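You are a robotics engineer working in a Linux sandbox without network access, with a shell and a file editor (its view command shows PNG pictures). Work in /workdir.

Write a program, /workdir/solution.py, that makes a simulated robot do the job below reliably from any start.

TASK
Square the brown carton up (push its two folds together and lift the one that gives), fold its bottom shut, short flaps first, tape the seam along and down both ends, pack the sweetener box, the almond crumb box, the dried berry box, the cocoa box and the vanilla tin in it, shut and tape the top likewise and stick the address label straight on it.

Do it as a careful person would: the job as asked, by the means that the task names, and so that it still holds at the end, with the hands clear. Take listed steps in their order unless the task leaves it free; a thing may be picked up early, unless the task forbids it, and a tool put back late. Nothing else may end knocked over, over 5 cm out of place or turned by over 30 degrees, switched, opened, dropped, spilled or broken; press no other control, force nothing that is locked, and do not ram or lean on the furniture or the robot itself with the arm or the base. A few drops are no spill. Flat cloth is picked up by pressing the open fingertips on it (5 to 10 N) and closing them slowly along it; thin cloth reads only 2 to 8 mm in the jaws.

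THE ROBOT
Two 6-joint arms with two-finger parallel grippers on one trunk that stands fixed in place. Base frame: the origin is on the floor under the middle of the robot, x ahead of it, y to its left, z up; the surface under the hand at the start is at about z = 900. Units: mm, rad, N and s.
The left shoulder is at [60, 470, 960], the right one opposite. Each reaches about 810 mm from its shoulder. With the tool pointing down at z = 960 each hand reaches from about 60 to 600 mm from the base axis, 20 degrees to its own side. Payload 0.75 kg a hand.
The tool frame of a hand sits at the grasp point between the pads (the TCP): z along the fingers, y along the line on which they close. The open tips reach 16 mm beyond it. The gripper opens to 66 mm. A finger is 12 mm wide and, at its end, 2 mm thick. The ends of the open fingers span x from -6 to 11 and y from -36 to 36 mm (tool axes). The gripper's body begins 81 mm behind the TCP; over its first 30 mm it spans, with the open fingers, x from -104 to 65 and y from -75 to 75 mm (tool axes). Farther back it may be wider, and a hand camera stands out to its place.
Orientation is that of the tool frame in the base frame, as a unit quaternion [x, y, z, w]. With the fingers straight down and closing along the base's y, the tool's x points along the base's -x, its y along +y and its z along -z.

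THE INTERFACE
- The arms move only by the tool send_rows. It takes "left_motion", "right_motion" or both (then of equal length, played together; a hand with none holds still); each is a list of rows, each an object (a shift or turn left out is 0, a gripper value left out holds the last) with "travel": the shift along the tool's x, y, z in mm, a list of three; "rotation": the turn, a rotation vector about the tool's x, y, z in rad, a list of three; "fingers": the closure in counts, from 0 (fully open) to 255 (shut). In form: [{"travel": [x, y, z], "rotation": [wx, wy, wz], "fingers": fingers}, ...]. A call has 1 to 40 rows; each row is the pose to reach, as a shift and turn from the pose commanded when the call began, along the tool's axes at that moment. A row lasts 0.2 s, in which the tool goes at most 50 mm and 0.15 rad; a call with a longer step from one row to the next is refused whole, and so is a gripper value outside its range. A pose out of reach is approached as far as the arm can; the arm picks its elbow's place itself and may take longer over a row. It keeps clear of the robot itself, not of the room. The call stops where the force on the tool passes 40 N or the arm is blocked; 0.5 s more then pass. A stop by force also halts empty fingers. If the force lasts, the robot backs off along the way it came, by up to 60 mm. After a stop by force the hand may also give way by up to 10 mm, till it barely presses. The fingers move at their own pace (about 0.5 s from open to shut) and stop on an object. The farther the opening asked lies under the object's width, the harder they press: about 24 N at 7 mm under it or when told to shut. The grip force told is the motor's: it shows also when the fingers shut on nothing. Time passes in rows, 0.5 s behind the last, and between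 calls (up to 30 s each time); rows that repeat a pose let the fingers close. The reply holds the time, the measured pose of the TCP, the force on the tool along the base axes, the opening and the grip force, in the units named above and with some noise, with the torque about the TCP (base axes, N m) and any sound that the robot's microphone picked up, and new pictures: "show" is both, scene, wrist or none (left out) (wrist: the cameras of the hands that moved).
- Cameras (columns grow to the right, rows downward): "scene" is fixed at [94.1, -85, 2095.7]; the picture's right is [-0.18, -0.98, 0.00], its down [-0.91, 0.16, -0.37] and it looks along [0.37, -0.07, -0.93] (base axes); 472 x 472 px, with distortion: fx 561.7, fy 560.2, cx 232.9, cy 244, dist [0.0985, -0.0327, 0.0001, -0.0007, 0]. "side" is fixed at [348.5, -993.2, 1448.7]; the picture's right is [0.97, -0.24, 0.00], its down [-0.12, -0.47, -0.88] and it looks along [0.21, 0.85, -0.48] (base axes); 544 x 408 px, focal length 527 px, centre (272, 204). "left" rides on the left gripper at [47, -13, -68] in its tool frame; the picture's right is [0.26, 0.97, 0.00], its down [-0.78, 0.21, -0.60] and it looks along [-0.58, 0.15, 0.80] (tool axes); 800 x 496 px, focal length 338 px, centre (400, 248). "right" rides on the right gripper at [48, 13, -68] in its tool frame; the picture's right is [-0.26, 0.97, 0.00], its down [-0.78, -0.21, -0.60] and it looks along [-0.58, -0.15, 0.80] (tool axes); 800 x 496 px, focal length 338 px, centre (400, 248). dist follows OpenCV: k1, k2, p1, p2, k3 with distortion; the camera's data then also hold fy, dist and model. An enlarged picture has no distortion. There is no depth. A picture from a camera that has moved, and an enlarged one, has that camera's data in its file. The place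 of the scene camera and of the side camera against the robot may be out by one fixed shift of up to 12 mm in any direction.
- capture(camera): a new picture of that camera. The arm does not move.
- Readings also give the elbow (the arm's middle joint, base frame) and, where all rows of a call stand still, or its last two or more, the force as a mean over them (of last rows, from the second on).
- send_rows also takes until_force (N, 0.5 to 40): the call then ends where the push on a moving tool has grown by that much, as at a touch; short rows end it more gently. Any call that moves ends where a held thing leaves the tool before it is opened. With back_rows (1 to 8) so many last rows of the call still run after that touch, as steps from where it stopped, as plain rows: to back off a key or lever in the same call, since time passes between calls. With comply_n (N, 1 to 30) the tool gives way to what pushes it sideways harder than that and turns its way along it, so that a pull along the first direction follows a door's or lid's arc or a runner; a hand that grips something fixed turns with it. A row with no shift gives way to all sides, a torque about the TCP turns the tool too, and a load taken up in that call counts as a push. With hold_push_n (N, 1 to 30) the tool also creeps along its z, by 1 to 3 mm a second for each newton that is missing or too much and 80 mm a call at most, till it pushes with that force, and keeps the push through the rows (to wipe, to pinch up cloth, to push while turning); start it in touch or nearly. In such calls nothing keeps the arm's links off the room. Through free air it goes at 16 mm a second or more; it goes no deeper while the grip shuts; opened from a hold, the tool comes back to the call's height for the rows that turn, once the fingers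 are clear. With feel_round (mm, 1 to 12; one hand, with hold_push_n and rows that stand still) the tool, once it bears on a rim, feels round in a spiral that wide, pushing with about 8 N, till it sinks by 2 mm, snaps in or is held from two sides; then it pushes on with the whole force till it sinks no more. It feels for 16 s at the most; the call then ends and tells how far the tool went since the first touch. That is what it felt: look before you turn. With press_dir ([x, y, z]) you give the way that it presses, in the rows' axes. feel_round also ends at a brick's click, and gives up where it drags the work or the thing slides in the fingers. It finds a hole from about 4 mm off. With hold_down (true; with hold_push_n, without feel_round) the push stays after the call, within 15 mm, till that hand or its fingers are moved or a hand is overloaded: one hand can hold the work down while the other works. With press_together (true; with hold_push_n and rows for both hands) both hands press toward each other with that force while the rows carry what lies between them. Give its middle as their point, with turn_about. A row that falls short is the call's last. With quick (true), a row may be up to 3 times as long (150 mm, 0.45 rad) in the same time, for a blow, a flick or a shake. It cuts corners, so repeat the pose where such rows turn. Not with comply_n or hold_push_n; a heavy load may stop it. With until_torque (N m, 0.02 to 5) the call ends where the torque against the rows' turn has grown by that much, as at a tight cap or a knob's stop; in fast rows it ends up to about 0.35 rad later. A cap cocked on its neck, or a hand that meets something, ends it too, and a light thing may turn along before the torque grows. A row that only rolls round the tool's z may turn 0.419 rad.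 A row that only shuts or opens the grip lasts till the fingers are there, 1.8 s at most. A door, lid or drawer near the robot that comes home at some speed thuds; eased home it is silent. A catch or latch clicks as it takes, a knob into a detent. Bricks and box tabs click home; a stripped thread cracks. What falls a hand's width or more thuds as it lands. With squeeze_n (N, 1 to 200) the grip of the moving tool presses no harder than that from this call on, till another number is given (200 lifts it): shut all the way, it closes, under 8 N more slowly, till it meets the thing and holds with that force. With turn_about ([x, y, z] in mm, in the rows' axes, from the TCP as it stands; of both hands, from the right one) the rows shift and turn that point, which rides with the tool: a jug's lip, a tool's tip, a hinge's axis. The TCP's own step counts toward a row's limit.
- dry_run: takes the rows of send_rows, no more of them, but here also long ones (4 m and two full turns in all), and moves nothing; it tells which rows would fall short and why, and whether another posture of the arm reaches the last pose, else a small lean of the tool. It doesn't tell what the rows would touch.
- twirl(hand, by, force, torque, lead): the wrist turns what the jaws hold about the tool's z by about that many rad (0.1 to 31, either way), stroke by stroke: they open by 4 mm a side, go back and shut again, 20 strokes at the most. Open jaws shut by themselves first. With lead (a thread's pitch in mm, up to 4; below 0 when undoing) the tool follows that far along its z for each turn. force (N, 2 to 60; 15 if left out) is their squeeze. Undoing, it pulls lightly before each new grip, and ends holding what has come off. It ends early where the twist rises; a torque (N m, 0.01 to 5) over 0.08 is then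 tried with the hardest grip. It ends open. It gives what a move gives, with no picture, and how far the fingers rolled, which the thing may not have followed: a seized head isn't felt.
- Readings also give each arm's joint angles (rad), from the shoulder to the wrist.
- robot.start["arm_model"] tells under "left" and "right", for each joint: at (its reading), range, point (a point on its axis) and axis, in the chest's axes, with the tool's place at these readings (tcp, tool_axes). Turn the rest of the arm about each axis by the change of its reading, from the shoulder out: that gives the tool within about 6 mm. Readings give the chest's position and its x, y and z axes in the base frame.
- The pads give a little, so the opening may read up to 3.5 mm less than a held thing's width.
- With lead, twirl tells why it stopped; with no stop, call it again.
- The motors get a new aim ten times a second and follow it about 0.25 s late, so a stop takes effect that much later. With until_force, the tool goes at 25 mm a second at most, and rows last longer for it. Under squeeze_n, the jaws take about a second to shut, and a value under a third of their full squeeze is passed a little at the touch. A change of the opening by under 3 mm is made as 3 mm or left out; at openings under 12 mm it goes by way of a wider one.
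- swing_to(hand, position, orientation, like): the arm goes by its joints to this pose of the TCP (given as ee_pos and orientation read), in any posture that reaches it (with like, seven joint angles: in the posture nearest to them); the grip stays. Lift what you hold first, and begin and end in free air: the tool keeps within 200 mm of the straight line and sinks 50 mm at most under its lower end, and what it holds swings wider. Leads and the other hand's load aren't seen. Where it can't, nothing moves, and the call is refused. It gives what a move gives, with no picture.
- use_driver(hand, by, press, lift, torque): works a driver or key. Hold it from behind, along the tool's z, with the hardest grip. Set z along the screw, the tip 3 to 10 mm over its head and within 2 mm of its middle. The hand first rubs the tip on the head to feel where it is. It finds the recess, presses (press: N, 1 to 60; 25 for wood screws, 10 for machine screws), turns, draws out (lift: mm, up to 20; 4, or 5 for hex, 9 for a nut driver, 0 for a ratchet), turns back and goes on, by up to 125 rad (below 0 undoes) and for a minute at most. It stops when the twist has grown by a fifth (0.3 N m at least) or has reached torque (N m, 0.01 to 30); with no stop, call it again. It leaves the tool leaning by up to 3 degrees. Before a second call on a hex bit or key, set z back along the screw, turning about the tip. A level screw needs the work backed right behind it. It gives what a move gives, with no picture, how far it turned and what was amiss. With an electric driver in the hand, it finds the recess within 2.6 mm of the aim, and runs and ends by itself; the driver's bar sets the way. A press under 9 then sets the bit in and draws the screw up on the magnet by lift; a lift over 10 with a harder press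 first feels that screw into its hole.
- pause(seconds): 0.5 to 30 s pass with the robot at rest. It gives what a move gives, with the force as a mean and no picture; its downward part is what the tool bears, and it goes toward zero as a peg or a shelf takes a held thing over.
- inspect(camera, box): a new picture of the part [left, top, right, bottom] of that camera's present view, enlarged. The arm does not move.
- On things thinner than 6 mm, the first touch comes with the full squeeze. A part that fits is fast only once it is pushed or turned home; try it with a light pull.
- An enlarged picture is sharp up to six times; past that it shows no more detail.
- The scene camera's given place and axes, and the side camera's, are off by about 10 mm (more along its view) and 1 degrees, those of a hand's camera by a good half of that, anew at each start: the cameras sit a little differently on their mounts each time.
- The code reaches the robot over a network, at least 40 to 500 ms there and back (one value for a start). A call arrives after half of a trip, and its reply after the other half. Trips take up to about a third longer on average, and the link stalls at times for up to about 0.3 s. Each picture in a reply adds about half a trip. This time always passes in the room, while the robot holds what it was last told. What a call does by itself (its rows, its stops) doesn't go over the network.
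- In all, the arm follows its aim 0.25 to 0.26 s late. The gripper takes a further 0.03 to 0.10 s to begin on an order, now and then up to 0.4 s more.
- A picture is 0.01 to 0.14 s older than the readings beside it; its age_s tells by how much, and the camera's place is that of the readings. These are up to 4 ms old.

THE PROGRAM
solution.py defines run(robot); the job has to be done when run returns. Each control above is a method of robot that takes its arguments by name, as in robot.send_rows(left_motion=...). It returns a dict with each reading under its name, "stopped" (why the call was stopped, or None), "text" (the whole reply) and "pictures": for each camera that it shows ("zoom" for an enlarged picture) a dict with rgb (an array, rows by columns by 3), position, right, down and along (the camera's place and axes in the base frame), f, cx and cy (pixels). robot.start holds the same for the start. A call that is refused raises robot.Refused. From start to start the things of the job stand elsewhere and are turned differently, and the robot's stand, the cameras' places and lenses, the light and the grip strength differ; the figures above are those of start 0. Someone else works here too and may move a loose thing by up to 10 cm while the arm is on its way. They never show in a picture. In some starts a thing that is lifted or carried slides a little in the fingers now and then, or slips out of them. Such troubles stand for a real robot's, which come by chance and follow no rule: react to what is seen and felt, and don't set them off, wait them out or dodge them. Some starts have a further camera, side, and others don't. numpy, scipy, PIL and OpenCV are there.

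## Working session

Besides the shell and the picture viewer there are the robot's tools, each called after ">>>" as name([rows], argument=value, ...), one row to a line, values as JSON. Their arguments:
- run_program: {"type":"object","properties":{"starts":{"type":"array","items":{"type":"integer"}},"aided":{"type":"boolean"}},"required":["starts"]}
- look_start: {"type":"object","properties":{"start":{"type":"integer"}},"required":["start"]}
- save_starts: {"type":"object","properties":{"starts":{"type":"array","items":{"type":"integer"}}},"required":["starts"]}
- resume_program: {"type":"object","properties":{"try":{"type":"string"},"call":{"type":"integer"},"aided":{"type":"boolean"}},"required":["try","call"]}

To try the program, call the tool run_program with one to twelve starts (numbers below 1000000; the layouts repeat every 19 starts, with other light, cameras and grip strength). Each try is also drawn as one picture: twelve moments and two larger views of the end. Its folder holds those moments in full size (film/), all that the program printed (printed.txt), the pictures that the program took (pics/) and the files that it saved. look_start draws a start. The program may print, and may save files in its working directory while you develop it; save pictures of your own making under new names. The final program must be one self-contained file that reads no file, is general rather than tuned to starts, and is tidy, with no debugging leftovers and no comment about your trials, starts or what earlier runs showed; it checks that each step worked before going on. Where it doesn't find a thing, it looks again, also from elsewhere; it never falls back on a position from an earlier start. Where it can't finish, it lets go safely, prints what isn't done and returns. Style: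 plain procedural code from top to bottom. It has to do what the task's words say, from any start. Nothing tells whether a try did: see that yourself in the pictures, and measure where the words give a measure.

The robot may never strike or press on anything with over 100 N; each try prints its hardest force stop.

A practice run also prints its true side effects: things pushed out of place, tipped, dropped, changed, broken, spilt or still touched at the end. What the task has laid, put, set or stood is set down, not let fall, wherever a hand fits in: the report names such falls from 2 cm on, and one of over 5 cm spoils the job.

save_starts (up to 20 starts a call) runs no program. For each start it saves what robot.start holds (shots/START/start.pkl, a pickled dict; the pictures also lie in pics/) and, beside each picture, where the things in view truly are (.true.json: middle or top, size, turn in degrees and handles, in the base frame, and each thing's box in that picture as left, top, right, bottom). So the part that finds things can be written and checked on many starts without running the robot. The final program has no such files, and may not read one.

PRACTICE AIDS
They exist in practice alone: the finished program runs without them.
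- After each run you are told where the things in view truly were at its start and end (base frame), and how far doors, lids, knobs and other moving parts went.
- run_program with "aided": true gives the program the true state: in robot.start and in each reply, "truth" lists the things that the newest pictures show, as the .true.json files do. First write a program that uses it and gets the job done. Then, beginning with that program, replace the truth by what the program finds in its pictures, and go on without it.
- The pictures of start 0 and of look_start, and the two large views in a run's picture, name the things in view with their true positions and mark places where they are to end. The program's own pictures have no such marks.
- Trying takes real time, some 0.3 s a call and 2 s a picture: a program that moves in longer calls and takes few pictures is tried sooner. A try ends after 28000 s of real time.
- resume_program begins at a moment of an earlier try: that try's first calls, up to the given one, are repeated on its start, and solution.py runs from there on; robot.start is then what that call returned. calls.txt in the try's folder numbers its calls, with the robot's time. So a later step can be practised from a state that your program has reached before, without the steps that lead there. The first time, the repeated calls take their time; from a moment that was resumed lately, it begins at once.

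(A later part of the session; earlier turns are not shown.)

```bash
cd /workdir; cat src/a_base.py
```

```text
"""Makes up the brown carton, packs it, tapes it and labels it.

Units are mm, degrees and seconds; joint angles are in rad.
A frame is (origin, axes). The carton's frame has its origin on the table under the
carton's middle, and the axes: across (away from the robot), along (to the left), up.
A hand's pose is (point between the fingertips, tool axes[, opening of the jaws[, force that it exerts]]).
"""
import itertools
import re

import cv2
import numpy as np
from scipy.optimize import least_squares
from scipy.spatial.transform import Rotation

S = {}  # the robot, its last readings and what is known of the scene


class Failed(Exception):
    """A step could not be done."""


# ---------------------------------------------------------------- geometry

def vec(*a):
    return np.array(a if len(a) > 1 else a[0], float)


X, Y, UP = np.eye(3)
norm = np.linalg.norm


def unit(v):
    return v / norm(v)


def sin(deg):
    return np.sin(np.radians(deg))


def cos(deg):
    return np.cos(np.radians(deg))


def rx(deg):
    c, s = cos(deg), sin(deg)
    return vec([1, 0, 0], [0, c, -s], [0, s, c])


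def ry(deg):
    c, s = cos(deg), sin(deg)
    return vec([c, 0, s], [0, 1, 0], [-s, 0, c])


def rz(deg):
    c, s = cos(deg), sin(deg)
    return vec([c, -s, 0], [s, c, 0], [0, 0, 1])


def rot(v):
    return Rotation.from_rotvec(v).as_matrix()


def rotvec(R):
    return Rotation.from_matrix(R).as_rotvec()


def heading(v):
    return np.degrees(np.arctan2(v[1], v[0]))


def wrap(deg, period=360):
    return (deg + period / 2) % period - period / 2


def aim(azimuth, dip, roll=0):
    """Tool axes for fingers that point that way; at roll 0 the jaws close level."""
    return rz(azimuth) @ ry(90 + dip) @ rz(roll)


def at(frame, *local):
    return frame[0] + frame[1] @ vec(*local)


def local(frame, p):
    return (p - frame[0]) @ frame[1]


# ---------------------------------------------------------------- the arms

SHOULDER = {'left': vec(60, 470, 960), 'right': vec(60, -470, 960)}
MIRROR = {'left': -1, 'right': 1}
UPPER_ARM, FOREARM, HAND, ELBOW_OFFSET = 305.94, 300.0, 216.0, 0.1974
TIP = 16.0       # fingertips beyond the TCP
REACH = 596.0    # shoulder to wrist
OPEN = 66.0
Q_LOW = vec(-3.02, -1.78, 0.06, -3.02, 0.03, -3.02)
Q_HIGH = vec(3.02, 1.19, 3.07, 3.02, 2.17, 3.02)
FRICTION = vec(.0045, .008, .008, .0024, .003, .005)  # how far each joint trails its command
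STIFFNESS = vec(75, 180, 180, 68, 45, 23) * 1000      # N mm a rad
NO_FORCE = np.zeros(3)
EMPTY = {'lever': np.zeros(3), 'weight': 0, 'centre': np.zeros(3)}  # where a hand presses, and its load


def forward(hand, q):
    """Fingertips, tool axes, elbow and wrist for six joint angles."""
    d, m = np.degrees(q), MIRROR[hand]
    base = rz(m * d[0])
    fore = base @ ry(d[1] + d[2])
    R = fore @ rz(m * d[3]) @ ry(d[4]) @ rz(m * d[5])
    elbow = SHOULDER[hand] + base @ ry(np.degrees(q[1] + ELBOW_OFFSET))[:, 2] * UPPER_ARM
    wrist = elbow + fore[:, 2] * FOREARM
    return wrist + R[:, 2] * HAND, R, elbow, wrist


def inverse(hand, p, R):
    """Joint angles for a pose, or None."""
    d, m = p - R[:, 2] * HAND - SHOULDER[hand], MIRROR[hand]
    far = norm(d)
    if not 60 < far < UPPER_ARM + FOREARM - 1:
        return None
    turn, lean = np.arctan2(d[1], d[0]), np.arccos(d[2] / far)
    a = np.arccos((UPPER_ARM**2 + far**2 - FOREARM**2) / (2 * UPPER_ARM * far))
    b = np.arccos((FOREARM**2 + far**2 - UPPER_ARM**2) / (2 * FOREARM * far))
    M = (rz(np.degrees(turn)) @ ry(np.degrees(lean + b))).T @ R
    q = vec(m * turn, lean - a - ELBOW_OFFSET, a + b + ELBOW_OFFSET,
            m * np.arctan2(M[1, 2], M[0, 2]), np.arccos(np.clip(M[2, 2], -1, 1)),
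            m * np.arctan2(M[2, 1], -M[2, 0]))
    return q if (q > Q_LOW).all() and (q < Q_HIGH).all() else None


def stretch(hand, p, R):
    return norm(p - R[:, 2] * HAND - SHOULDER[hand])


def reachable(hand, p, R, *_):
    return stretch(hand, p, R) <= REACH and inverse(hand, p, R) is not None


def within_reach(hand, p, R):
    """The tool axes, leaned about the fingertips as far as the arm's length demands."""
    if stretch(hand, p, R) <= REACH:
        return R
    d = p - SHOULDER[hand]
    allowed = np.arccos(np.clip((d @ d + HAND**2 - REACH**2) / (2 * HAND * norm(d)), -1, 1))
    return rot(unit(np.cross(R[:, 2], d)) * (np.arccos(R[:, 2] @ unit(d)) - allowed)) @ R


def sag(hand, q):
    """How far the joints give under the arm's own weight."""
    _, R, elbow, wrist = forward(hand, q)
    out = vec(np.cos(q[0]), MIRROR[hand] * np.sin(q[0]), 0)
    upper, fore = (elbow - SHOULDER[hand]) @ out / 300, (wrist - elbow) @ out / 300
    tool, moment = R[:, 2] @ out, np.cross(UP, R[:, 2])
    pitch_axis = R @ rz(-MIRROR[hand] * np.degrees(q[5]))[:, 1]
    return vec(0, .0164 * upper + .0097 * fore + .0047 * tool, .011 * fore - .002 * tool,
               .015 * MIRROR[hand] * moment @ unit(wrist - elbow), .005 * moment @ pitch_axis, 0)


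def give(hand, q, force, lever):
    """How far the joints give when a point of the tool exerts a force."""
    def point(angles):
        tip, R = forward(hand, angles)[:2]
        return tip + R @ lever

    if not force.any():
        return 0
    return vec([(point(q + step) - point(q)) @ force for step in np.eye(6) * 1e-4]) / 1e-4 / STIFFNESS


# ---------------------------------------------------------------- clearance

def hand_points(hand, opening):
    """Points on the hand's surface (x, y, z from the fingertips, radius) in tool axes."""
    points = []
    for side in (-1, 1):
        for back in (0, 12, 24, 36, 52, 68):
            wide, thick = 6 + .34 * back, 2 + .36 * back
            points += [(x, side * (opening / 2 + y), -back, 0)
                       for x in (-wide, 0, wide) for y in (0, thick)]
    points += [(x, y, z, 0) for x in (-22, 22) for y in range(-75, 76, 15) for z in (-94, -124)]
    points += [(x, y, z, 0) for x in (-104, -80, -55) for y in (-22, 0, 22) for z in (-114, -156)]
    points += [(55, 15 * MIRROR[hand], -92, 16), (35, 15 * MIRROR[hand], -102, 8)]
    return vec(points + [(0, 0, z, 35) for z in (-151, -181, -216)])


def block(centre, axes, size):
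    return vec(centre), axes, vec(size) / 2


def distance(points, thing):
    centre, axes, half = thing
    d = np.abs((points[:, :3] - centre) @ axes) - half
    return (norm(np.maximum(d, 0), axis=1) + np.minimum(d.max(1), 0) - points[:, 3]).min()


def clearance(hand, p, R, opening, things):
    """The least distance between the hand in that pose and some blocks."""
    points = hand_points(hand, opening)
    points[:, :3] = p + points[:, :3] @ R.T
    return min((distance(points, t) for t in things), default=99.)


# ---------------------------------------------------------------- motion

def note(reply):
    """Keeps the readings of a reply, and what was heard."""
    S['calls'] += 1  #D
    S['read'].update(reply)
    S['heard'] += [word.strip() for word in (reply.get('heard') or '').split(',') if word]
    dev_note(reply)  #D
    return reply


def where(hand):
    R = Rotation.from_quat(S['read'][hand + '_orientation']).as_matrix()
    return vec(S['read'][hand + '_ee_pos']) + R[:, 2] * TIP, R


def width(hand):
    return S['read'][hand + '_grip_width']


def goal(hand):
    return S[hand]['goal']


def lag(hand):
    """From where the fingertips, or the point of the tool that they hold, are told to be to where they are."""
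    return where(hand)[0] - goal(hand)[0] + (where(hand)[1] - goal(hand)[1]) @ S[hand]['lever']


def restart_arm(hand):
    """Takes a free arm's state from its readings."""
    q = np.delete(vec(S['read'][hand + '_joint angles']), 2)
    arm = S.setdefault(hand, {'goal': (None, None, width(hand)), **EMPTY})
    arm.update(goal=(*where(hand), arm['goal'][2], NO_FORCE), sent=forward(hand, q - sag(hand, q))[:2],
               q=q, slack=np.zeros(6), trim=np.zeros(6))


def in_full(pose, last):
    """A pose with the last opening and with no force, unless it gives them."""
    return (*pose, *(last[2], NO_FORCE)[len(pose) - 2:])


def between(a, b, t):
    """The pose at the share t of the way from a to b."""
    return (a[0] + (b[0] - a[0]) * t, a[1] @ rot(rotvec(a[1].T @ b[1]) * t),
            *(u + (v - u) * t for u, v in zip(a[2:], b[2:])))


def rows_needed(a, b, speed, spin):
    turn = np.degrees(norm(rotvec(a[1].T @ b[1])))
    harder = norm(b[3] - a[3]) if len(a) > 3 else 0
    return max(1, int(np.ceil(max(norm(b[0] - a[0]) / speed, turn / spin, harder / 1.5) - 1e-6)))


def commands(hand, path, keep_trim):
    """What to tell the arm so that it follows the path despite sag, friction and the force that it exerts."""
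    arm, out = dict(S[hand]), []
    for pose in path:
        p, R, opening, force = in_full(pose, arm['goal'])
        if not keep_trim:
            moved = norm(p - arm['goal'][0]) / 200 + norm(rotvec(R.T @ arm['goal'][1]))
            arm['trim'] = arm['trim'] * np.exp(-moved)
        R = within_reach(hand, p, R)
        aimed = p + arm['trim'][:3]
        q = inverse(hand, aimed, within_reach(hand, aimed, rot(arm['trim'][3:]) @ R))
        if q is None or np.abs(q - arm['q']).max() > 1.2:
            dev_reach(hand, p, R, q, arm['q'])  #D
            raise Failed(f'the {hand} hand cannot reach {p.round()}')
        arm['slack'] = np.clip(arm['slack'] + 2 * (q - arm['q']) / FRICTION, -1, 1)
        arm['q'], arm['goal'] = q, (p, R, opening, force)
        told = (q - sag(hand, q) + FRICTION * arm['slack'] + give(hand, q, force, arm['lever'])
                + give(hand, q, arm['weight'] * UP, arm['centre']))
        out.append((*forward(hand, told)[:2], opening))
    return out, arm


def row(start, pose):
    tcp, tcp0 = pose[0] - pose[1][:, 2] * TIP, start[0] - start[1][:, 2] * TIP
    return {'travel': ((tcp - tcp0) @ start[1]).tolist(),
            'rotation': rotvec(start[1].T @ pose[1]).tolist(),
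            'fingers': int(round(255 * (1 - np.clip(pose[2] / OPEN, 0, 1))))}


def play(paths, keep_trim=False, stops=3):
    """Runs equally long lists of poses, one for each moving hand. It goes on after so many stops."""
    planned = {h: commands(h, path, keep_trim) for h, path in paths.items()}
    dev_path(paths)  #D
    poses, places = {h: [(*S[h]['sent'], planned[h][0][0][2])] for h in paths}, []
    for place, step in enumerate(zip(*(planned[h][0] for h in paths))):
        n = max(rows_needed(poses[h][-1], pose, 46, 8.4) for h, pose in zip(paths, step))
        places += [place] * n
        for h, pose in zip(paths, step):
            last = poses[h][-1]
            poses[h] += [between(last, pose, k / n) for k in range(1, n + 1)]
    done, size = 0, int(np.ceil(len(places) / np.ceil(len(places) / 40)))
    while done < len(places):
        end = min(len(places), done + size)
        for h in paths:
            for k in range(done + 1, end + 1):
                if norm(rotvec(poses[h][done][1].T @ poses[h][k][1])) > 2.8:
                    end = min(end, k - 1)
        motion = {h + '_motion': [row(poses[h][done], pose) for pose in poses[h][done + 1:end + 1]]
                  for h in paths}
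        for h in paths:
            S[h] = {**planned[h][1], 'sent': poses[h][end][:2]}
        reply = note(S['robot'].send_rows(**motion))
        if reply.get('stopped'):
            found = re.search(r'row (\d+)', reply['stopped'])
            place = places[min(done + int(found[1]), end) - 1 if found else done]
            return go_on({h: path[place:] for h, path in paths.items()}, reply['stopped'], keep_trim, stops)
        if 'out of reach' in reply['text']:
            for h in paths:
                restart_arm(h)
            raise Failed('a pose was out of reach')
        done = end


def go_on(rest, why, keep_trim, stops):
    """Plays the rest of a motion after a stop, at which both hands' commands fell back to their readings."""
    length = len(next(iter(rest.values())))
    paths = {h: rest.get(h, [goal(h)] * length) for h in SHOULDER}
    for h in SHOULDER:
        trim = S[h]['trim']
        restart_arm(h)
        S[h].update(sent=where(h), trim=trim)
    slipped = 'left the tool' in why
    if not (slipped or stops):
        raise Failed('the arm was stopped')
    for h in SHOULDER:
        poses = [goal(h)] + [in_full(pose, goal(h)) for pose in paths[h]]
        paths[h] = [between(a, b, (k + 1) / n) for a, b, n in zip(poses, poses[1:], [5, 3, 2] + [1] * length)
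                    for k in range(n)]
    play(paths, keep_trim, stops - (not slipped))


def move(speed=30, spin=7, keep_trim=False, **ways):
    """Moves hands together through a pose or a list of poses, at mm and degrees a row."""
    ways = {h: way if isinstance(way, list) else [way] for h, way in ways.items()}
    paths, last = {h: [] for h in ways}, {h: goal(h) for h in ways}
    for i in range(max(map(len, ways.values()))):
        to = {h: in_full(way[min(i, len(way) - 1)], last[h]) for h, way in ways.items()}
        n = max(rows_needed(last[h], to[h], speed, spin) for h in ways)
        for h in ways:
            paths[h] += [between(last[h], to[h], k / n) for k in range(1, n + 1)]
        last = to
    play(paths, keep_trim)


def together(steps):
    """Each hand's list of poses, from steps that give a pose for each hand."""
    steps = list(steps)
    return {h: [step[h] for step in steps] for h in steps[0]}


def shifted(hand, offset):
    return goal(hand)[0] + offset, *goal(hand)[1:3]


def above(hand, pose, rise):
    """A pose that much higher, and nearer to the shoulder where the arm would be at full stretch."""
    p, R = pose[0] + rise * UP, pose[1]
    inward = unit((SHOULDER[hand] - p) * (1, 1, 0))
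    while stretch(hand, p, R) > max(REACH - rise / 4, 560):
        p = p + 2 * inward
    return p, R, *pose[2:3]


def lift_off(hand, rise, speed=18):
    """Takes the pressure off a hand, where it is, and raises it."""
    pose = where(hand)[0], *goal(hand)[1:3]
    move(speed=speed, **{hand: [above(hand, pose, up) for up in (4, 16, rise)]})


def jaws(hand, opening):
    """Opens or shuts the jaws and gives the width that they come to."""
    p, R, _, force = goal(hand)
    play({hand: [(p, R, opening, force)]}, True)
    return width(hand)


def wait(seconds):
    note(S['robot'].pause(seconds=seconds))


def settle(*hands, within=1.2):
    """Trims the commands until free hands are where they are told to be."""
    for _ in range(3):
        off = [h for h in hands if within < norm(lag(h)) < 25 + norm(S[h]['lever']) / 10]
        if not off:
            return
        for h in off:
            error = np.concatenate([where(h)[0] - goal(h)[0], rotvec(where(h)[1] @ goal(h)[1].T)])
            S[h]['trim'] = S[h]['trim'] - 0.8 * error
        play({h: [goal(h)] for h in off}, True)


def lower_until_stopped(hand, most, step=5):
    """Lowers a hand until it stays behind its command, and gives its fingertips' height."""
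    for _ in range(int(np.ceil(most / step))):
        move(speed=step, keep_trim=True, **{hand: shifted(hand, -step * UP)})
        if lag(hand)[2] > 4.5:
            return where(hand)[0][2]
    raise Failed(f'the {hand} hand met nothing below it')


def press_down(hand, newtons):
    """Presses on what is just under the fingertips, and gives their height."""
    for _ in range(3):
        p, R, opening, force = goal(hand)
        move(speed=6, keep_trim=True, **{hand: (p + UP * lag(hand)[2] * force.any(), R, opening, -newtons * UP)})
        if abs(lag(hand)[2]) < 4:
            break
    return where(hand)[0][2]


def joint_path(hand, pose):
    """Poses on the way to one far off, with the joints turning evenly."""
    p, R, opening, _ = in_full(pose, goal(hand))
    q0, q1 = S[hand]['q'], inverse(hand, p, within_reach(hand, p, R))
    if q1 is None:
        dev_reach(hand, p, R, q1, q0)  #D
        raise Failed(f'the {hand} hand cannot reach {p.round()}')
    n = int(np.abs(q1 - q0).max() / 0.15) + 2
    return [(*forward(hand, q0 + (q1 - q0) * k / n)[:2], opening) for k in range(1, n + 1)]


def swing(speed=44, **poses):
    """Brings hands to far poses through free air."""
    move(speed=speed, spin=8.2, **{h: joint_path(h, pose) for h, pose in poses.items()})
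```

```bash
cd /workdir; cat src/b_world.py src/c1_pictures.py src/c2_finding.py
```

```text
# ---------------------------------------------------------------- the things

TABLE = 900.0
WALL, FLAP, CARD = 96.0, 72.0, 3.0
LONG_WALL, SHORT_WALL = 210.0, 145.0    # from fold to fold
HALF_LENGTH, HALF_WIDTH = 107.0, 74.0   # from the carton's middle to the middle of its walls
LID = {'bottom': 171.0, 'top': 101.0}   # height of that end of the carton while it is up
LONG_HINGE, SHORT_HINGE = -1.5, -5.5    # the hinges' heights against that
FLOOR = 7.0
SIDES = 'far', 'left end', 'near', 'right end'
FLAT_REACH = WALL / 2 + FLAP            # from the flat carton's middle line to its flaps' edges
FLAT_HALF = (LONG_WALL + SHORT_WALL) / 2

# Length, width and height of each item, and its place in the carton (across, along).
ITEMS = {'sweetener box': (vec(85, 48, 36), (31, -50)),
         'almond crumb box': (vec(85, 48, 36), (31, 50)),
         'dried berry box': (vec(62, 42, 34), (-36, -63)),
         'cocoa box': (vec(62, 42, 34), (-36, 63)),
         'vanilla tin': (vec(43, 43, 40), (-36, 0))}
BOARD = vec(300, 320, 14)
LABEL = vec(114, 76)
LABEL_HEIGHT = 89.0

# The tape gun's frame: x from the handle to the roller, z along the roller.
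ROLL, ROLL_RADIUS = vec(37, 9, 0), 54.0
ROLLER, ROLLER_RADIUS = vec(141.5, -50.4, 0), 12.0
HANDLE = vec(-38, -18.6, -14)
GUN_HEIGHT, GUN_WEIGHT = 29.0, 2.7
GUN_GIVE = 0.008   # degrees by which it turns in the fingers for each N mm


def flat_frame(x, y, azimuth, z=TABLE):
    return vec(x, y, z), rz(azimuth)


def standing(frame, size, *offset):
    """A block that stands on a frame's origin, or at an offset from it."""
    return block(at(frame, *(offset or (0, 0, 0))) + UP * size[2] / 2, frame[1], size)


def on_flap(half, hinge, angle, radius, outside=0):
    """Distance from the carton's middle, and height, of a point of a flap bent inward."""
    return (half - radius * sin(angle) + outside * cos(angle),
            hinge + radius * cos(angle) + outside * sin(angle))


def carton_blocks(frame, end, angles, shear=0):
    """The carton's walls, and its upper flaps at their angles, in the order of SIDES."""
    walls, flaps = [], []
    for k, angle in enumerate(angles):
        half, length, hinge = ((HALF_WIDTH, HALF_LENGTH, LONG_HINGE), (HALF_LENGTH, HALF_WIDTH, SHORT_HINGE))[k % 2]
        axes, top = frame[1] @ rz(90 * k + shear * (k % 2)), LID[end] + hinge
        foot = frame[0] + half * frame[1] @ rz(90 * k + shear * (1 - k % 2))[:, 0]
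        out, up = on_flap(0, top, angle, FLAP / 2)
        walls.append(standing((foot, axes), (CARD, 2 * length, top)))
        flaps.append(block(at((foot, axes), out, 0, up), axes @ ry(-angle), (CARD, 2 * length - 5, FLAP)))
    return walls + flaps


def surroundings(but=None):
    """The table, the things behind the board and the things of the job beside the carton, as blocks."""
    behind = vec(S['board'][0][0] + BOARD[0] / 2 + 25, 0, TABLE), ry(30)
    return [block((S['edge'] + 500, 0, TABLE - 50), np.eye(3), (1000, 3000, 100)),
            block(at(behind, 50, 0, 150), behind[1], (100, 3000, 400)),
            standing(S['board'], BOARD),
            standing(S['label'], (120, 118, LABEL_HEIGHT), 26, 0, -LABEL_HEIGHT),
            block(S['label'][0], S['label'][1], (*LABEL, 4)),
            standing(S['gun'], (307, 125, 2 * GUN_HEIGHT), 0, 0, -GUN_HEIGHT),
            *(standing(S[name], size) for name, (size, _) in ITEMS.items() if name != but and name in S)]


# ---------------------------------------------------------------- pictures

# Ranges of hue (degrees), saturation and brightness.
COLOURS = {'card': ((24, 46), (.2, 1), (.09, 2)),
           'wood': ((24, 44), (.2, .66), (.25, 2)),
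           'tape': ((22, 44), (.66, 1), (.16, 2)),
           'red': ((-14, 9), (.45, 1), (.2, 2)),
           'white': ((-120, 240), (0, .17), (.55, 2)),
           'dark': ((-120, 240), (0, .3), (0, .4)),
           'sweetener box': ((155, 192), (.25, 1), (.2, 2)),
           'almond crumb box': ((39.5, 58), (.5, 1), (.35, 2)),
           'dried berry box': ((-28, 2), (.25, 1), (.3, 2)),
           'cocoa box': ((2, 25), (.25, 1), (.12, .62)),
           'vanilla tin': ((-120, 240), (0, .2), (.5, 2))}
CORNERS = vec(list(itertools.product((-1, 1), repeat=3)))
EDGES = vec([np.roll((t, a, b), k) for k in range(3) for a in (-1, 1) for b in (-1, 1)
             for t in np.linspace(-.92, .92, 12)])
EDGE_AXES = np.repeat(np.eye(3), 48, 0)


def note_cameras(pictures):
    """Keeps each camera's colour cast, and what the fixed cameras take in."""
    S.update(cast={}, fixed={}, camera_error=np.zeros(6))
    for camera, picture in pictures.items():
        rgb = cv2.blur(picture['rgb'], (3, 3)).reshape(-1, 3).astype(float)
        grey = rgb[(rgb.min(1) > .75 * rgb.max(1)) & (rgb.max(1) < 250)].sum(0) + 1
        S['cast'][camera] = grey / grey.mean()
        if camera not in SHOULDER:
            S['fixed'][camera] = {**pinhole(picture), 'size': picture['rgb'].shape[1::-1]}


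def pinhole(picture):
    return {'eye': vec(picture['position']), 'axes': vec(picture['right'], picture['down'], picture['along']).T,
            'f': picture['f'], 'centre': vec(picture['cx'], picture['cy'])}


def corrected(view, error):
    return {**view, 'eye': view['eye'] + error[:3], 'axes': rot(np.radians(error[3:])) @ view['axes']}


def as_view(picture, camera):
    """A picture with its colour cast taken out, and with the camera's place as well as it is known."""
    rgb = cv2.GaussianBlur(np.float32(picture['rgb'] / 255 / S['cast'][camera]), (0, 0), 0.8)
    hue, saturation, brightness = cv2.split(cv2.cvtColor(rgb, cv2.COLOR_RGB2HSV))
    view = {**pinhole(picture), 'rgb': rgb, 'hsv': ((hue + 120) % 360 - 120, saturation, brightness)}
    return corrected(view, S['camera_error'] * (camera == 'scene'))


def pixels(view, points):
    d = (points - view['eye']) @ view['axes']
    return d[..., :2] / np.maximum(d[..., 2:], 5) * view['f'] + view['centre']


def look(centre=None, radius=0, camera='scene'):
    """A fixed camera's enlarged picture of the place round a point, or of all that it takes in."""
    view = corrected(S['fixed'][camera], S['camera_error'] * (camera == 'scene'))
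    box = vec(0, 0, *view['size'])
    if centre is not None:
        half = min(radius * view['f'] / norm(centre - view['eye']), *box[2:] / 2)
        middle = np.clip(pixels(view, centre), half, box[2:] - half)
        box = np.concatenate([middle - half, middle + half])
    reply = note(S['robot'].inspect(camera=camera, box=[int(b) for b in box]))
    dev_save(reply['pictures']['zoom'], camera)  #D
    return as_view(reply['pictures']['zoom'], camera)


def look_by_hand(hand):
    picture = note(S['robot'].capture(camera=hand))['pictures'][hand]
    dev_save(picture, hand)  #D
    return as_view(picture, hand)


def colour(view, name):
    """How much each pixel is of that colour, from 0 to 1."""
    share = 1
    for image, (low, high), soft, limits in zip(view['hsv'], COLOURS[name], (4, .07, .06), ((-120, 240), (0, 1), (0, 2))):
        inside = np.minimum(image - low + 99 * (low == limits[0]), high - image + 99 * (high == limits[1]))
        share = np.minimum(share, np.clip(inside / soft + .5, 0, 1))
    return np.float32(share)


def corners(thing):
    centre, axes, half = thing
    return centre + (CORNERS * half) @ axes.T


def cylinder(frame, centre, radius, low, high):
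    return vec([at(frame, centre[0] + radius * cos(a), centre[1] + radius * sin(a), z)
                for a in range(0, 360, 15) for z in (low, high)])


def paint(view, solids, image=None, value=1):
    """Draws the outlines of convex solids, each given by its corners, filled."""
    image = np.zeros(view['rgb'].shape[:2], np.uint8) if image is None else image
    for points in solids:
        hull = cv2.convexHull(np.int32(np.clip(pixels(view, points), -9000, 9000) * 16))
        cv2.fillConvexPoly(image, hull, value, shift=4)
    return image


def from_above(view, image, centre, reach, step):
    """An image as it shows on the level plane round a point: rows go with y, columns with x."""
    offsets = np.arange(-reach, reach + step / 2, step)
    grid = np.dstack([*np.meshgrid(offsets, offsets), np.zeros((len(offsets),) * 2)]) + centre
    return cv2.remap(image, np.float32(pixels(view, grid)), None, cv2.INTER_LINEAR, borderValue=.4), grid


def match(view, image, outlines, centre, reach, turns):
    """Where within reach, and how turned, flat outlines stand out most in an image; and by how much, up to 1."""
    size = max(np.abs(outline).max() for outline in outlines)
    step = max(size / 45, (reach + size) / 200)
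    band, half = int(size / 5 / step) + 2, int(1.7 * size / step) + 3
    plane, grid = from_above(view, image, centre, reach + half * step, step)
    found = []
    for turn in turns:
        inside = np.zeros((2 * half + 1,) * 2, np.uint8)
        for outline in outlines:
            points = (outline @ rz(turn)[:2, :2].T / step + half) * 16
            cv2.fillConvexPoly(inside, cv2.convexHull(np.int32(points)), 1, shift=4)
        round_it = cv2.dilate(inside, cv2.getStructuringElement(cv2.MORPH_ELLIPSE, (2 * band + 1,) * 2)) - inside
        score = cv2.matchTemplate(plane, np.float32(inside / inside.sum() - round_it / round_it.sum()), cv2.TM_CCORR)
        _, best, _, (column, line) = cv2.minMaxLoc(score)
        found.append((best, (grid[line + half, column + half], rz(turn))))
    return max(found, key=lambda f: f[0])[::-1]


def rectangle(length, breadth, *_):
    return CORNERS[::2, :2] * (length, breadth) / 2


def covering(view, image, solids):
    """How many square mm more of the solids' outline lie on an image's ones than on its zeros."""
    mask = paint(view, solids)
    return (2 * cv2.mean(image, mask)[0] - 1) * cv2.countNonZero(mask) * (norm(solids[0][0] - view['eye']) / view['f'])**2


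def edge_map(view, faint=.012):
    """How plain an edge each pixel lies on, as a tensor that gives this for every direction."""
    du, dv = (cv2.Sobel(view['rgb'], cv2.CV_32F, *order) / 8 for order in ((1, 0), (0, 1)))
    tensor = cv2.GaussianBlur(np.dstack([(a * b).mean(2) for a, b in ((du, du), (du, dv), (dv, dv))]), (0, 0), .8)
    return cv2.GaussianBlur(tensor / (tensor[..., :1] + tensor[..., 2:] + faint**2), (0, 0), 1.3)


def edge_support(view, edges, blocks):
    """How many mm more of the blocks' visible edges lie on edges of the picture than beside them."""
    centres, axes, halves = (vec([b[k] for b in blocks]) for k in range(3))
    points = (centres[:, None] + (EDGES * halves[:, None]) @ axes.transpose(0, 2, 1)).reshape(-1, 3)
    runs = ((EDGE_AXES * halves[:, None]) @ axes.transpose(0, 2, 1)).reshape(-1, 3)
    lengths = norm(runs, axis=1) / 6
    points, runs, lengths = points[lengths > 1], runs[lengths > 1], lengths[lengths > 1]
    start, ray = (points - centres[:, None]) @ axes, (view['eye'] - points) @ axes + 1e-9
    middle, spread = -start / ray, (halves[:, None] - .3) / np.abs(ray)
    hidden = (np.maximum((middle - spread).max(2), 0) < (middle + spread).min(2)).any(0)
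    uv = pixels(view, points[~hidden])
    du, dv = (pixels(view, (points + runs / 50)[~hidden]) - uv).T + 1e-9
    uu, cross, vv = cv2.remap(edges, np.float32(uv[None]), None, cv2.INTER_LINEAR)[0].T
    across = (uu * dv**2 - 2 * cross * du * dv + vv * du**2) / (du**2 + dv**2)
    return (across - .3 * (uu + vv - across) - .25) @ lengths[~hidden]


def best_fit(merit, start, spans, shares=(1, .5, .3, .15, .08, .04)):
    """The numbers of the highest merit, from searching each in turn within ever smaller spans."""
    best = vec(start)
    top = merit(best)
    for share, k in itertools.product(shares, np.flatnonzero(spans)):
        steps = np.linspace(-1, 1, 16 if share > .4 else 6)
        for trial in best + np.outer(steps * share * spans[k], np.eye(len(best))[k]):
            value = merit(trial)
            if value > top:
                best, top = trial, value
    return best


def nudged(frame, x, y, turn, *_):
    return at(frame, x, y, 0), frame[1] @ rz(turn)
# ---------------------------------------------------------------- finding things in a picture
# Each of these looks within reach of a point, and gives the thing's frame or None.

def level(point, z):
    return vec(point[0], point[1], z)


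def fit_block(view, image, frame, size, spans, edge_weight):
    """The frame, near the given one, on which a block of that size stands."""
    edges = edge_map(view)

    def merit(numbers):
        thing = standing(nudged(frame, *numbers), size)
        return covering(view, image, [corners(thing)]) + edge_weight * edge_support(view, edges, [thing])

    return nudged(frame, *best_fit(merit, (0, 0, 0), spans, (1, .4, .2, .1)))


def find_flat(view, centre, reach):
    """The flat carton; its frame's origin is the middle of its left fold."""
    size, image = (2 * FLAT_REACH, 2 * FLAT_HALF + 4, 8), colour(view, 'wood')
    if 'board' in S:
        paint(view, [corners(standing(S['board'], BOARD))], image, .5)
    (origin, axes), score = match(view, image, [rectangle(*size)], level(centre, TABLE + 8), reach, range(-48, 49, 3))
    dev_score('flat', score)  #D
    if score > .6:
        return nudged(fit_block(view, image, (level(origin, TABLE), axes), size, (8, 8, 3), 2), 0, FLAT_HALF, 0)


def find_board(view, centre, reach):
    image = np.maximum(colour(view, 'wood'), .6 - .6 * colour(view, 'dark'))
    if 'flat' in S:
        paint(view, [corners(standing(S['flat'], (2 * FLAT_REACH + 30, 2 * FLAT_HALF + 30, 8), 0, -FLAT_HALF, 0))], image, .2)
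    (origin, axes), score = match(view, image, [rectangle(*BOARD)], level(centre, TABLE + BOARD[2]), reach, range(-42, 43, 3))
    dev_score('board', score)  #D
    if score > .35:
        return fit_block(view, image, (level(origin, TABLE), axes), BOARD, (8, 8, 3), 2)


def find_counter_edge(view, centre):
    """The x at which the dark counter begins."""
    plane, grid = from_above(view, colour(view, 'dark'), level(centre, TABLE), 500, 2)
    lines = np.abs(grid[:, 0, 1] - centre[1]) < 450
    steps = cv2.blur(plane, (7, 1))[lines]
    rise = np.clip(steps[:, 8:] - steps[:, :-8], -.2, 1).mean(0)
    x = grid[0, 4:-4, 0]
    return x[np.argmax(np.where((x > 150) & (x < centre[0] - 100), rise, -1))]


def ground_at(point):
    return TABLE + BOARD[2] * (np.abs(local(S['board'], point)[:2]) < BOARD[:2] / 2).all()


def find_item(name, view, centre, reach):
    size, own = ITEMS[name][0], colour(view, name)
    top = level(centre, TABLE + size[2] + BOARD[2] / 2)
    paint(view, [corners(block((S['edge'] - 300, 0, TABLE), np.eye(3), (600, 2000, 1)))], own, 0)
    if name.endswith('tin'):
        disc = cylinder((np.zeros(3), np.eye(3)), (0, 0), size[0] / 2, 0, 0)[:, :2]
        (origin, axes), score = match(view, own, [disc], top, reach, [0])
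    else:
        (origin, axes), score = match(view, own, [rectangle(*size)], top, reach, range(-90, 90, 6))
    dev_score(name, score)  #D
    if score < .25:
        return None
    frame = level(origin, ground_at(origin)), axes
    if name.endswith('tin'):
        return nudged(frame, *best_fit(
            lambda numbers: covering(view, own, [cylinder(nudged(frame, *numbers), (0, 0), size[0] / 2, 4, size[2])]),
            (0, 0, 0), (12, 12, 0)))
    return fit_block(view, np.maximum(own, .6 * colour(view, 'white')), frame, size, (10, 10, 10), 2)


def find_label(view, centre, reach, height=TABLE + LABEL_HEIGHT, turns=range(-45, 46, 3)):
    image = cv2.morphologyEx(colour(view, 'white'), cv2.MORPH_CLOSE, np.ones((7, 7)))
    frame, score = match(view, image, [rectangle(*LABEL)], level(centre, height), reach, turns)
    dev_score('label', score)  #D
    if score > .55:
        return fit_block(view, image, frame, (*LABEL, 1), (5, 5, 3), 1)


def gun_solids(gun):
    """The tape gun's orange parts and its red ones."""
    tape = [cylinder(gun, ROLL, ROLL_RADIUS, -23, 25), cylinder(gun, ROLLER, ROLLER_RADIUS, -23, 25),
            vec([at(gun, x, y, z) for x, y in ((82, 38), (151, -42), (149, -44)) for z in (-23, 25)])]
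    return tape, [corners(block(at(gun, -93.5, HANDLE[1], -1), gun[1], (119, 24, 34)))]


def find_gun(view, centre, reach):
    image = np.maximum(colour(view, 'tape'), colour(view, 'red')) * np.clip(view['hsv'][2] * 8 - 3, 0, 1)
    flat = np.zeros(3), np.eye(3)
    outlines = [solids[0][:, :2] for solids in gun_solids(flat)]
    (origin, axes), score = match(view, image, outlines, level(centre, TABLE + GUN_HEIGHT + 10), reach, range(-60, 61, 4))
    dev_score('gun', score)  #D
    if score > .45:
        frame = level(origin, TABLE + GUN_HEIGHT), axes
        return nudged(frame, *best_fit(
            lambda numbers: covering(view, image, [solids[0] for solids in gun_solids(nudged(frame, *numbers))]),
            (0, 0, 0), (12, 12, 6)))


def find_carton(view, expected, end, angles, reach):
    """The standing carton and the angles of its upper flaps."""
    card = colour(view, 'card')
    edges = edge_map(view) * cv2.dilate(card, np.ones((7, 7)))[..., None]
    outlines = cv2.findContours(cv2.morphologyEx(np.uint8(card > .5), cv2.MORPH_OPEN, np.ones((3, 3))),
                                cv2.RETR_EXTERNAL, cv2.CHAIN_APPROX_SIMPLE)[0]
    image = cv2.drawContours(card.copy(), outlines, -1, 1, cv2.FILLED)
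    image = np.minimum(image, 1 - .5 * paint(view, map(corners, surroundings()[2:]))).astype(np.float32)

    def parts(numbers):
        blocks = carton_blocks(nudged(expected, *numbers), end, numbers[4:], numbers[3])
        return blocks, [np.vstack([corners(b) for b in blocks[:4]]), *map(corners, blocks[4:])]

    def rough(numbers):
        return covering(view, image, parts(numbers)[1])

    def fine(numbers):
        blocks, solids = parts(numbers)
        unlikely = np.abs(numbers[4:] - angles).sum() * 2 + numbers[3]**2 * 2 + 99 * np.maximum(numbers[4:] - 95, 0).sum()
        return covering(view, image, solids) + 4 * edge_support(view, edges, blocks) - unlikely

    numbers = best_fit(rough, (0, 0, 0, 0, *angles), (reach, reach, 30, 0, 0, 0, 0, 0), (1, .5, .2, .08))
    numbers = best_fit(fine, numbers, (12, 12, 6, 6, 60, 60, 60, 60), (1, .6, .3, .15, .08))
    mask = paint(view, parts(numbers)[1])
    spill = cv2.dilate(mask, np.ones((21, 21))) - cv2.dilate(mask, np.ones((5, 5)))
    score = cv2.mean(np.float32(image > .4), mask)[0] - cv2.mean(np.float32(image > .6), spill)[0]
    dev_score('carton', score, numbers=numbers, blocks=parts(numbers)[0], image=image, edges=edges)  #D
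    if score > .8:
        return nudged(expected, *numbers), numbers[4:]


def find_fingertips(view, hand):
    """The point, at their height, at which the shut fingertips show over a light ground."""
    tips, R = where(hand)
    brightness = view['hsv'][2]
    image = colour(view, 'dark') * (brightness < .55 * np.percentile(brightness, 70))
    finger = vec([(-24, -14), (-24, 14), (0, -6), (0, 6)])
    frame, score = match(view, image, [finger], tips, 55, heading(R[:, 2]) + np.arange(-9, 10, 3))
    dev_score('tip', score)  #D
    if score > .55:
        return frame[0]
```

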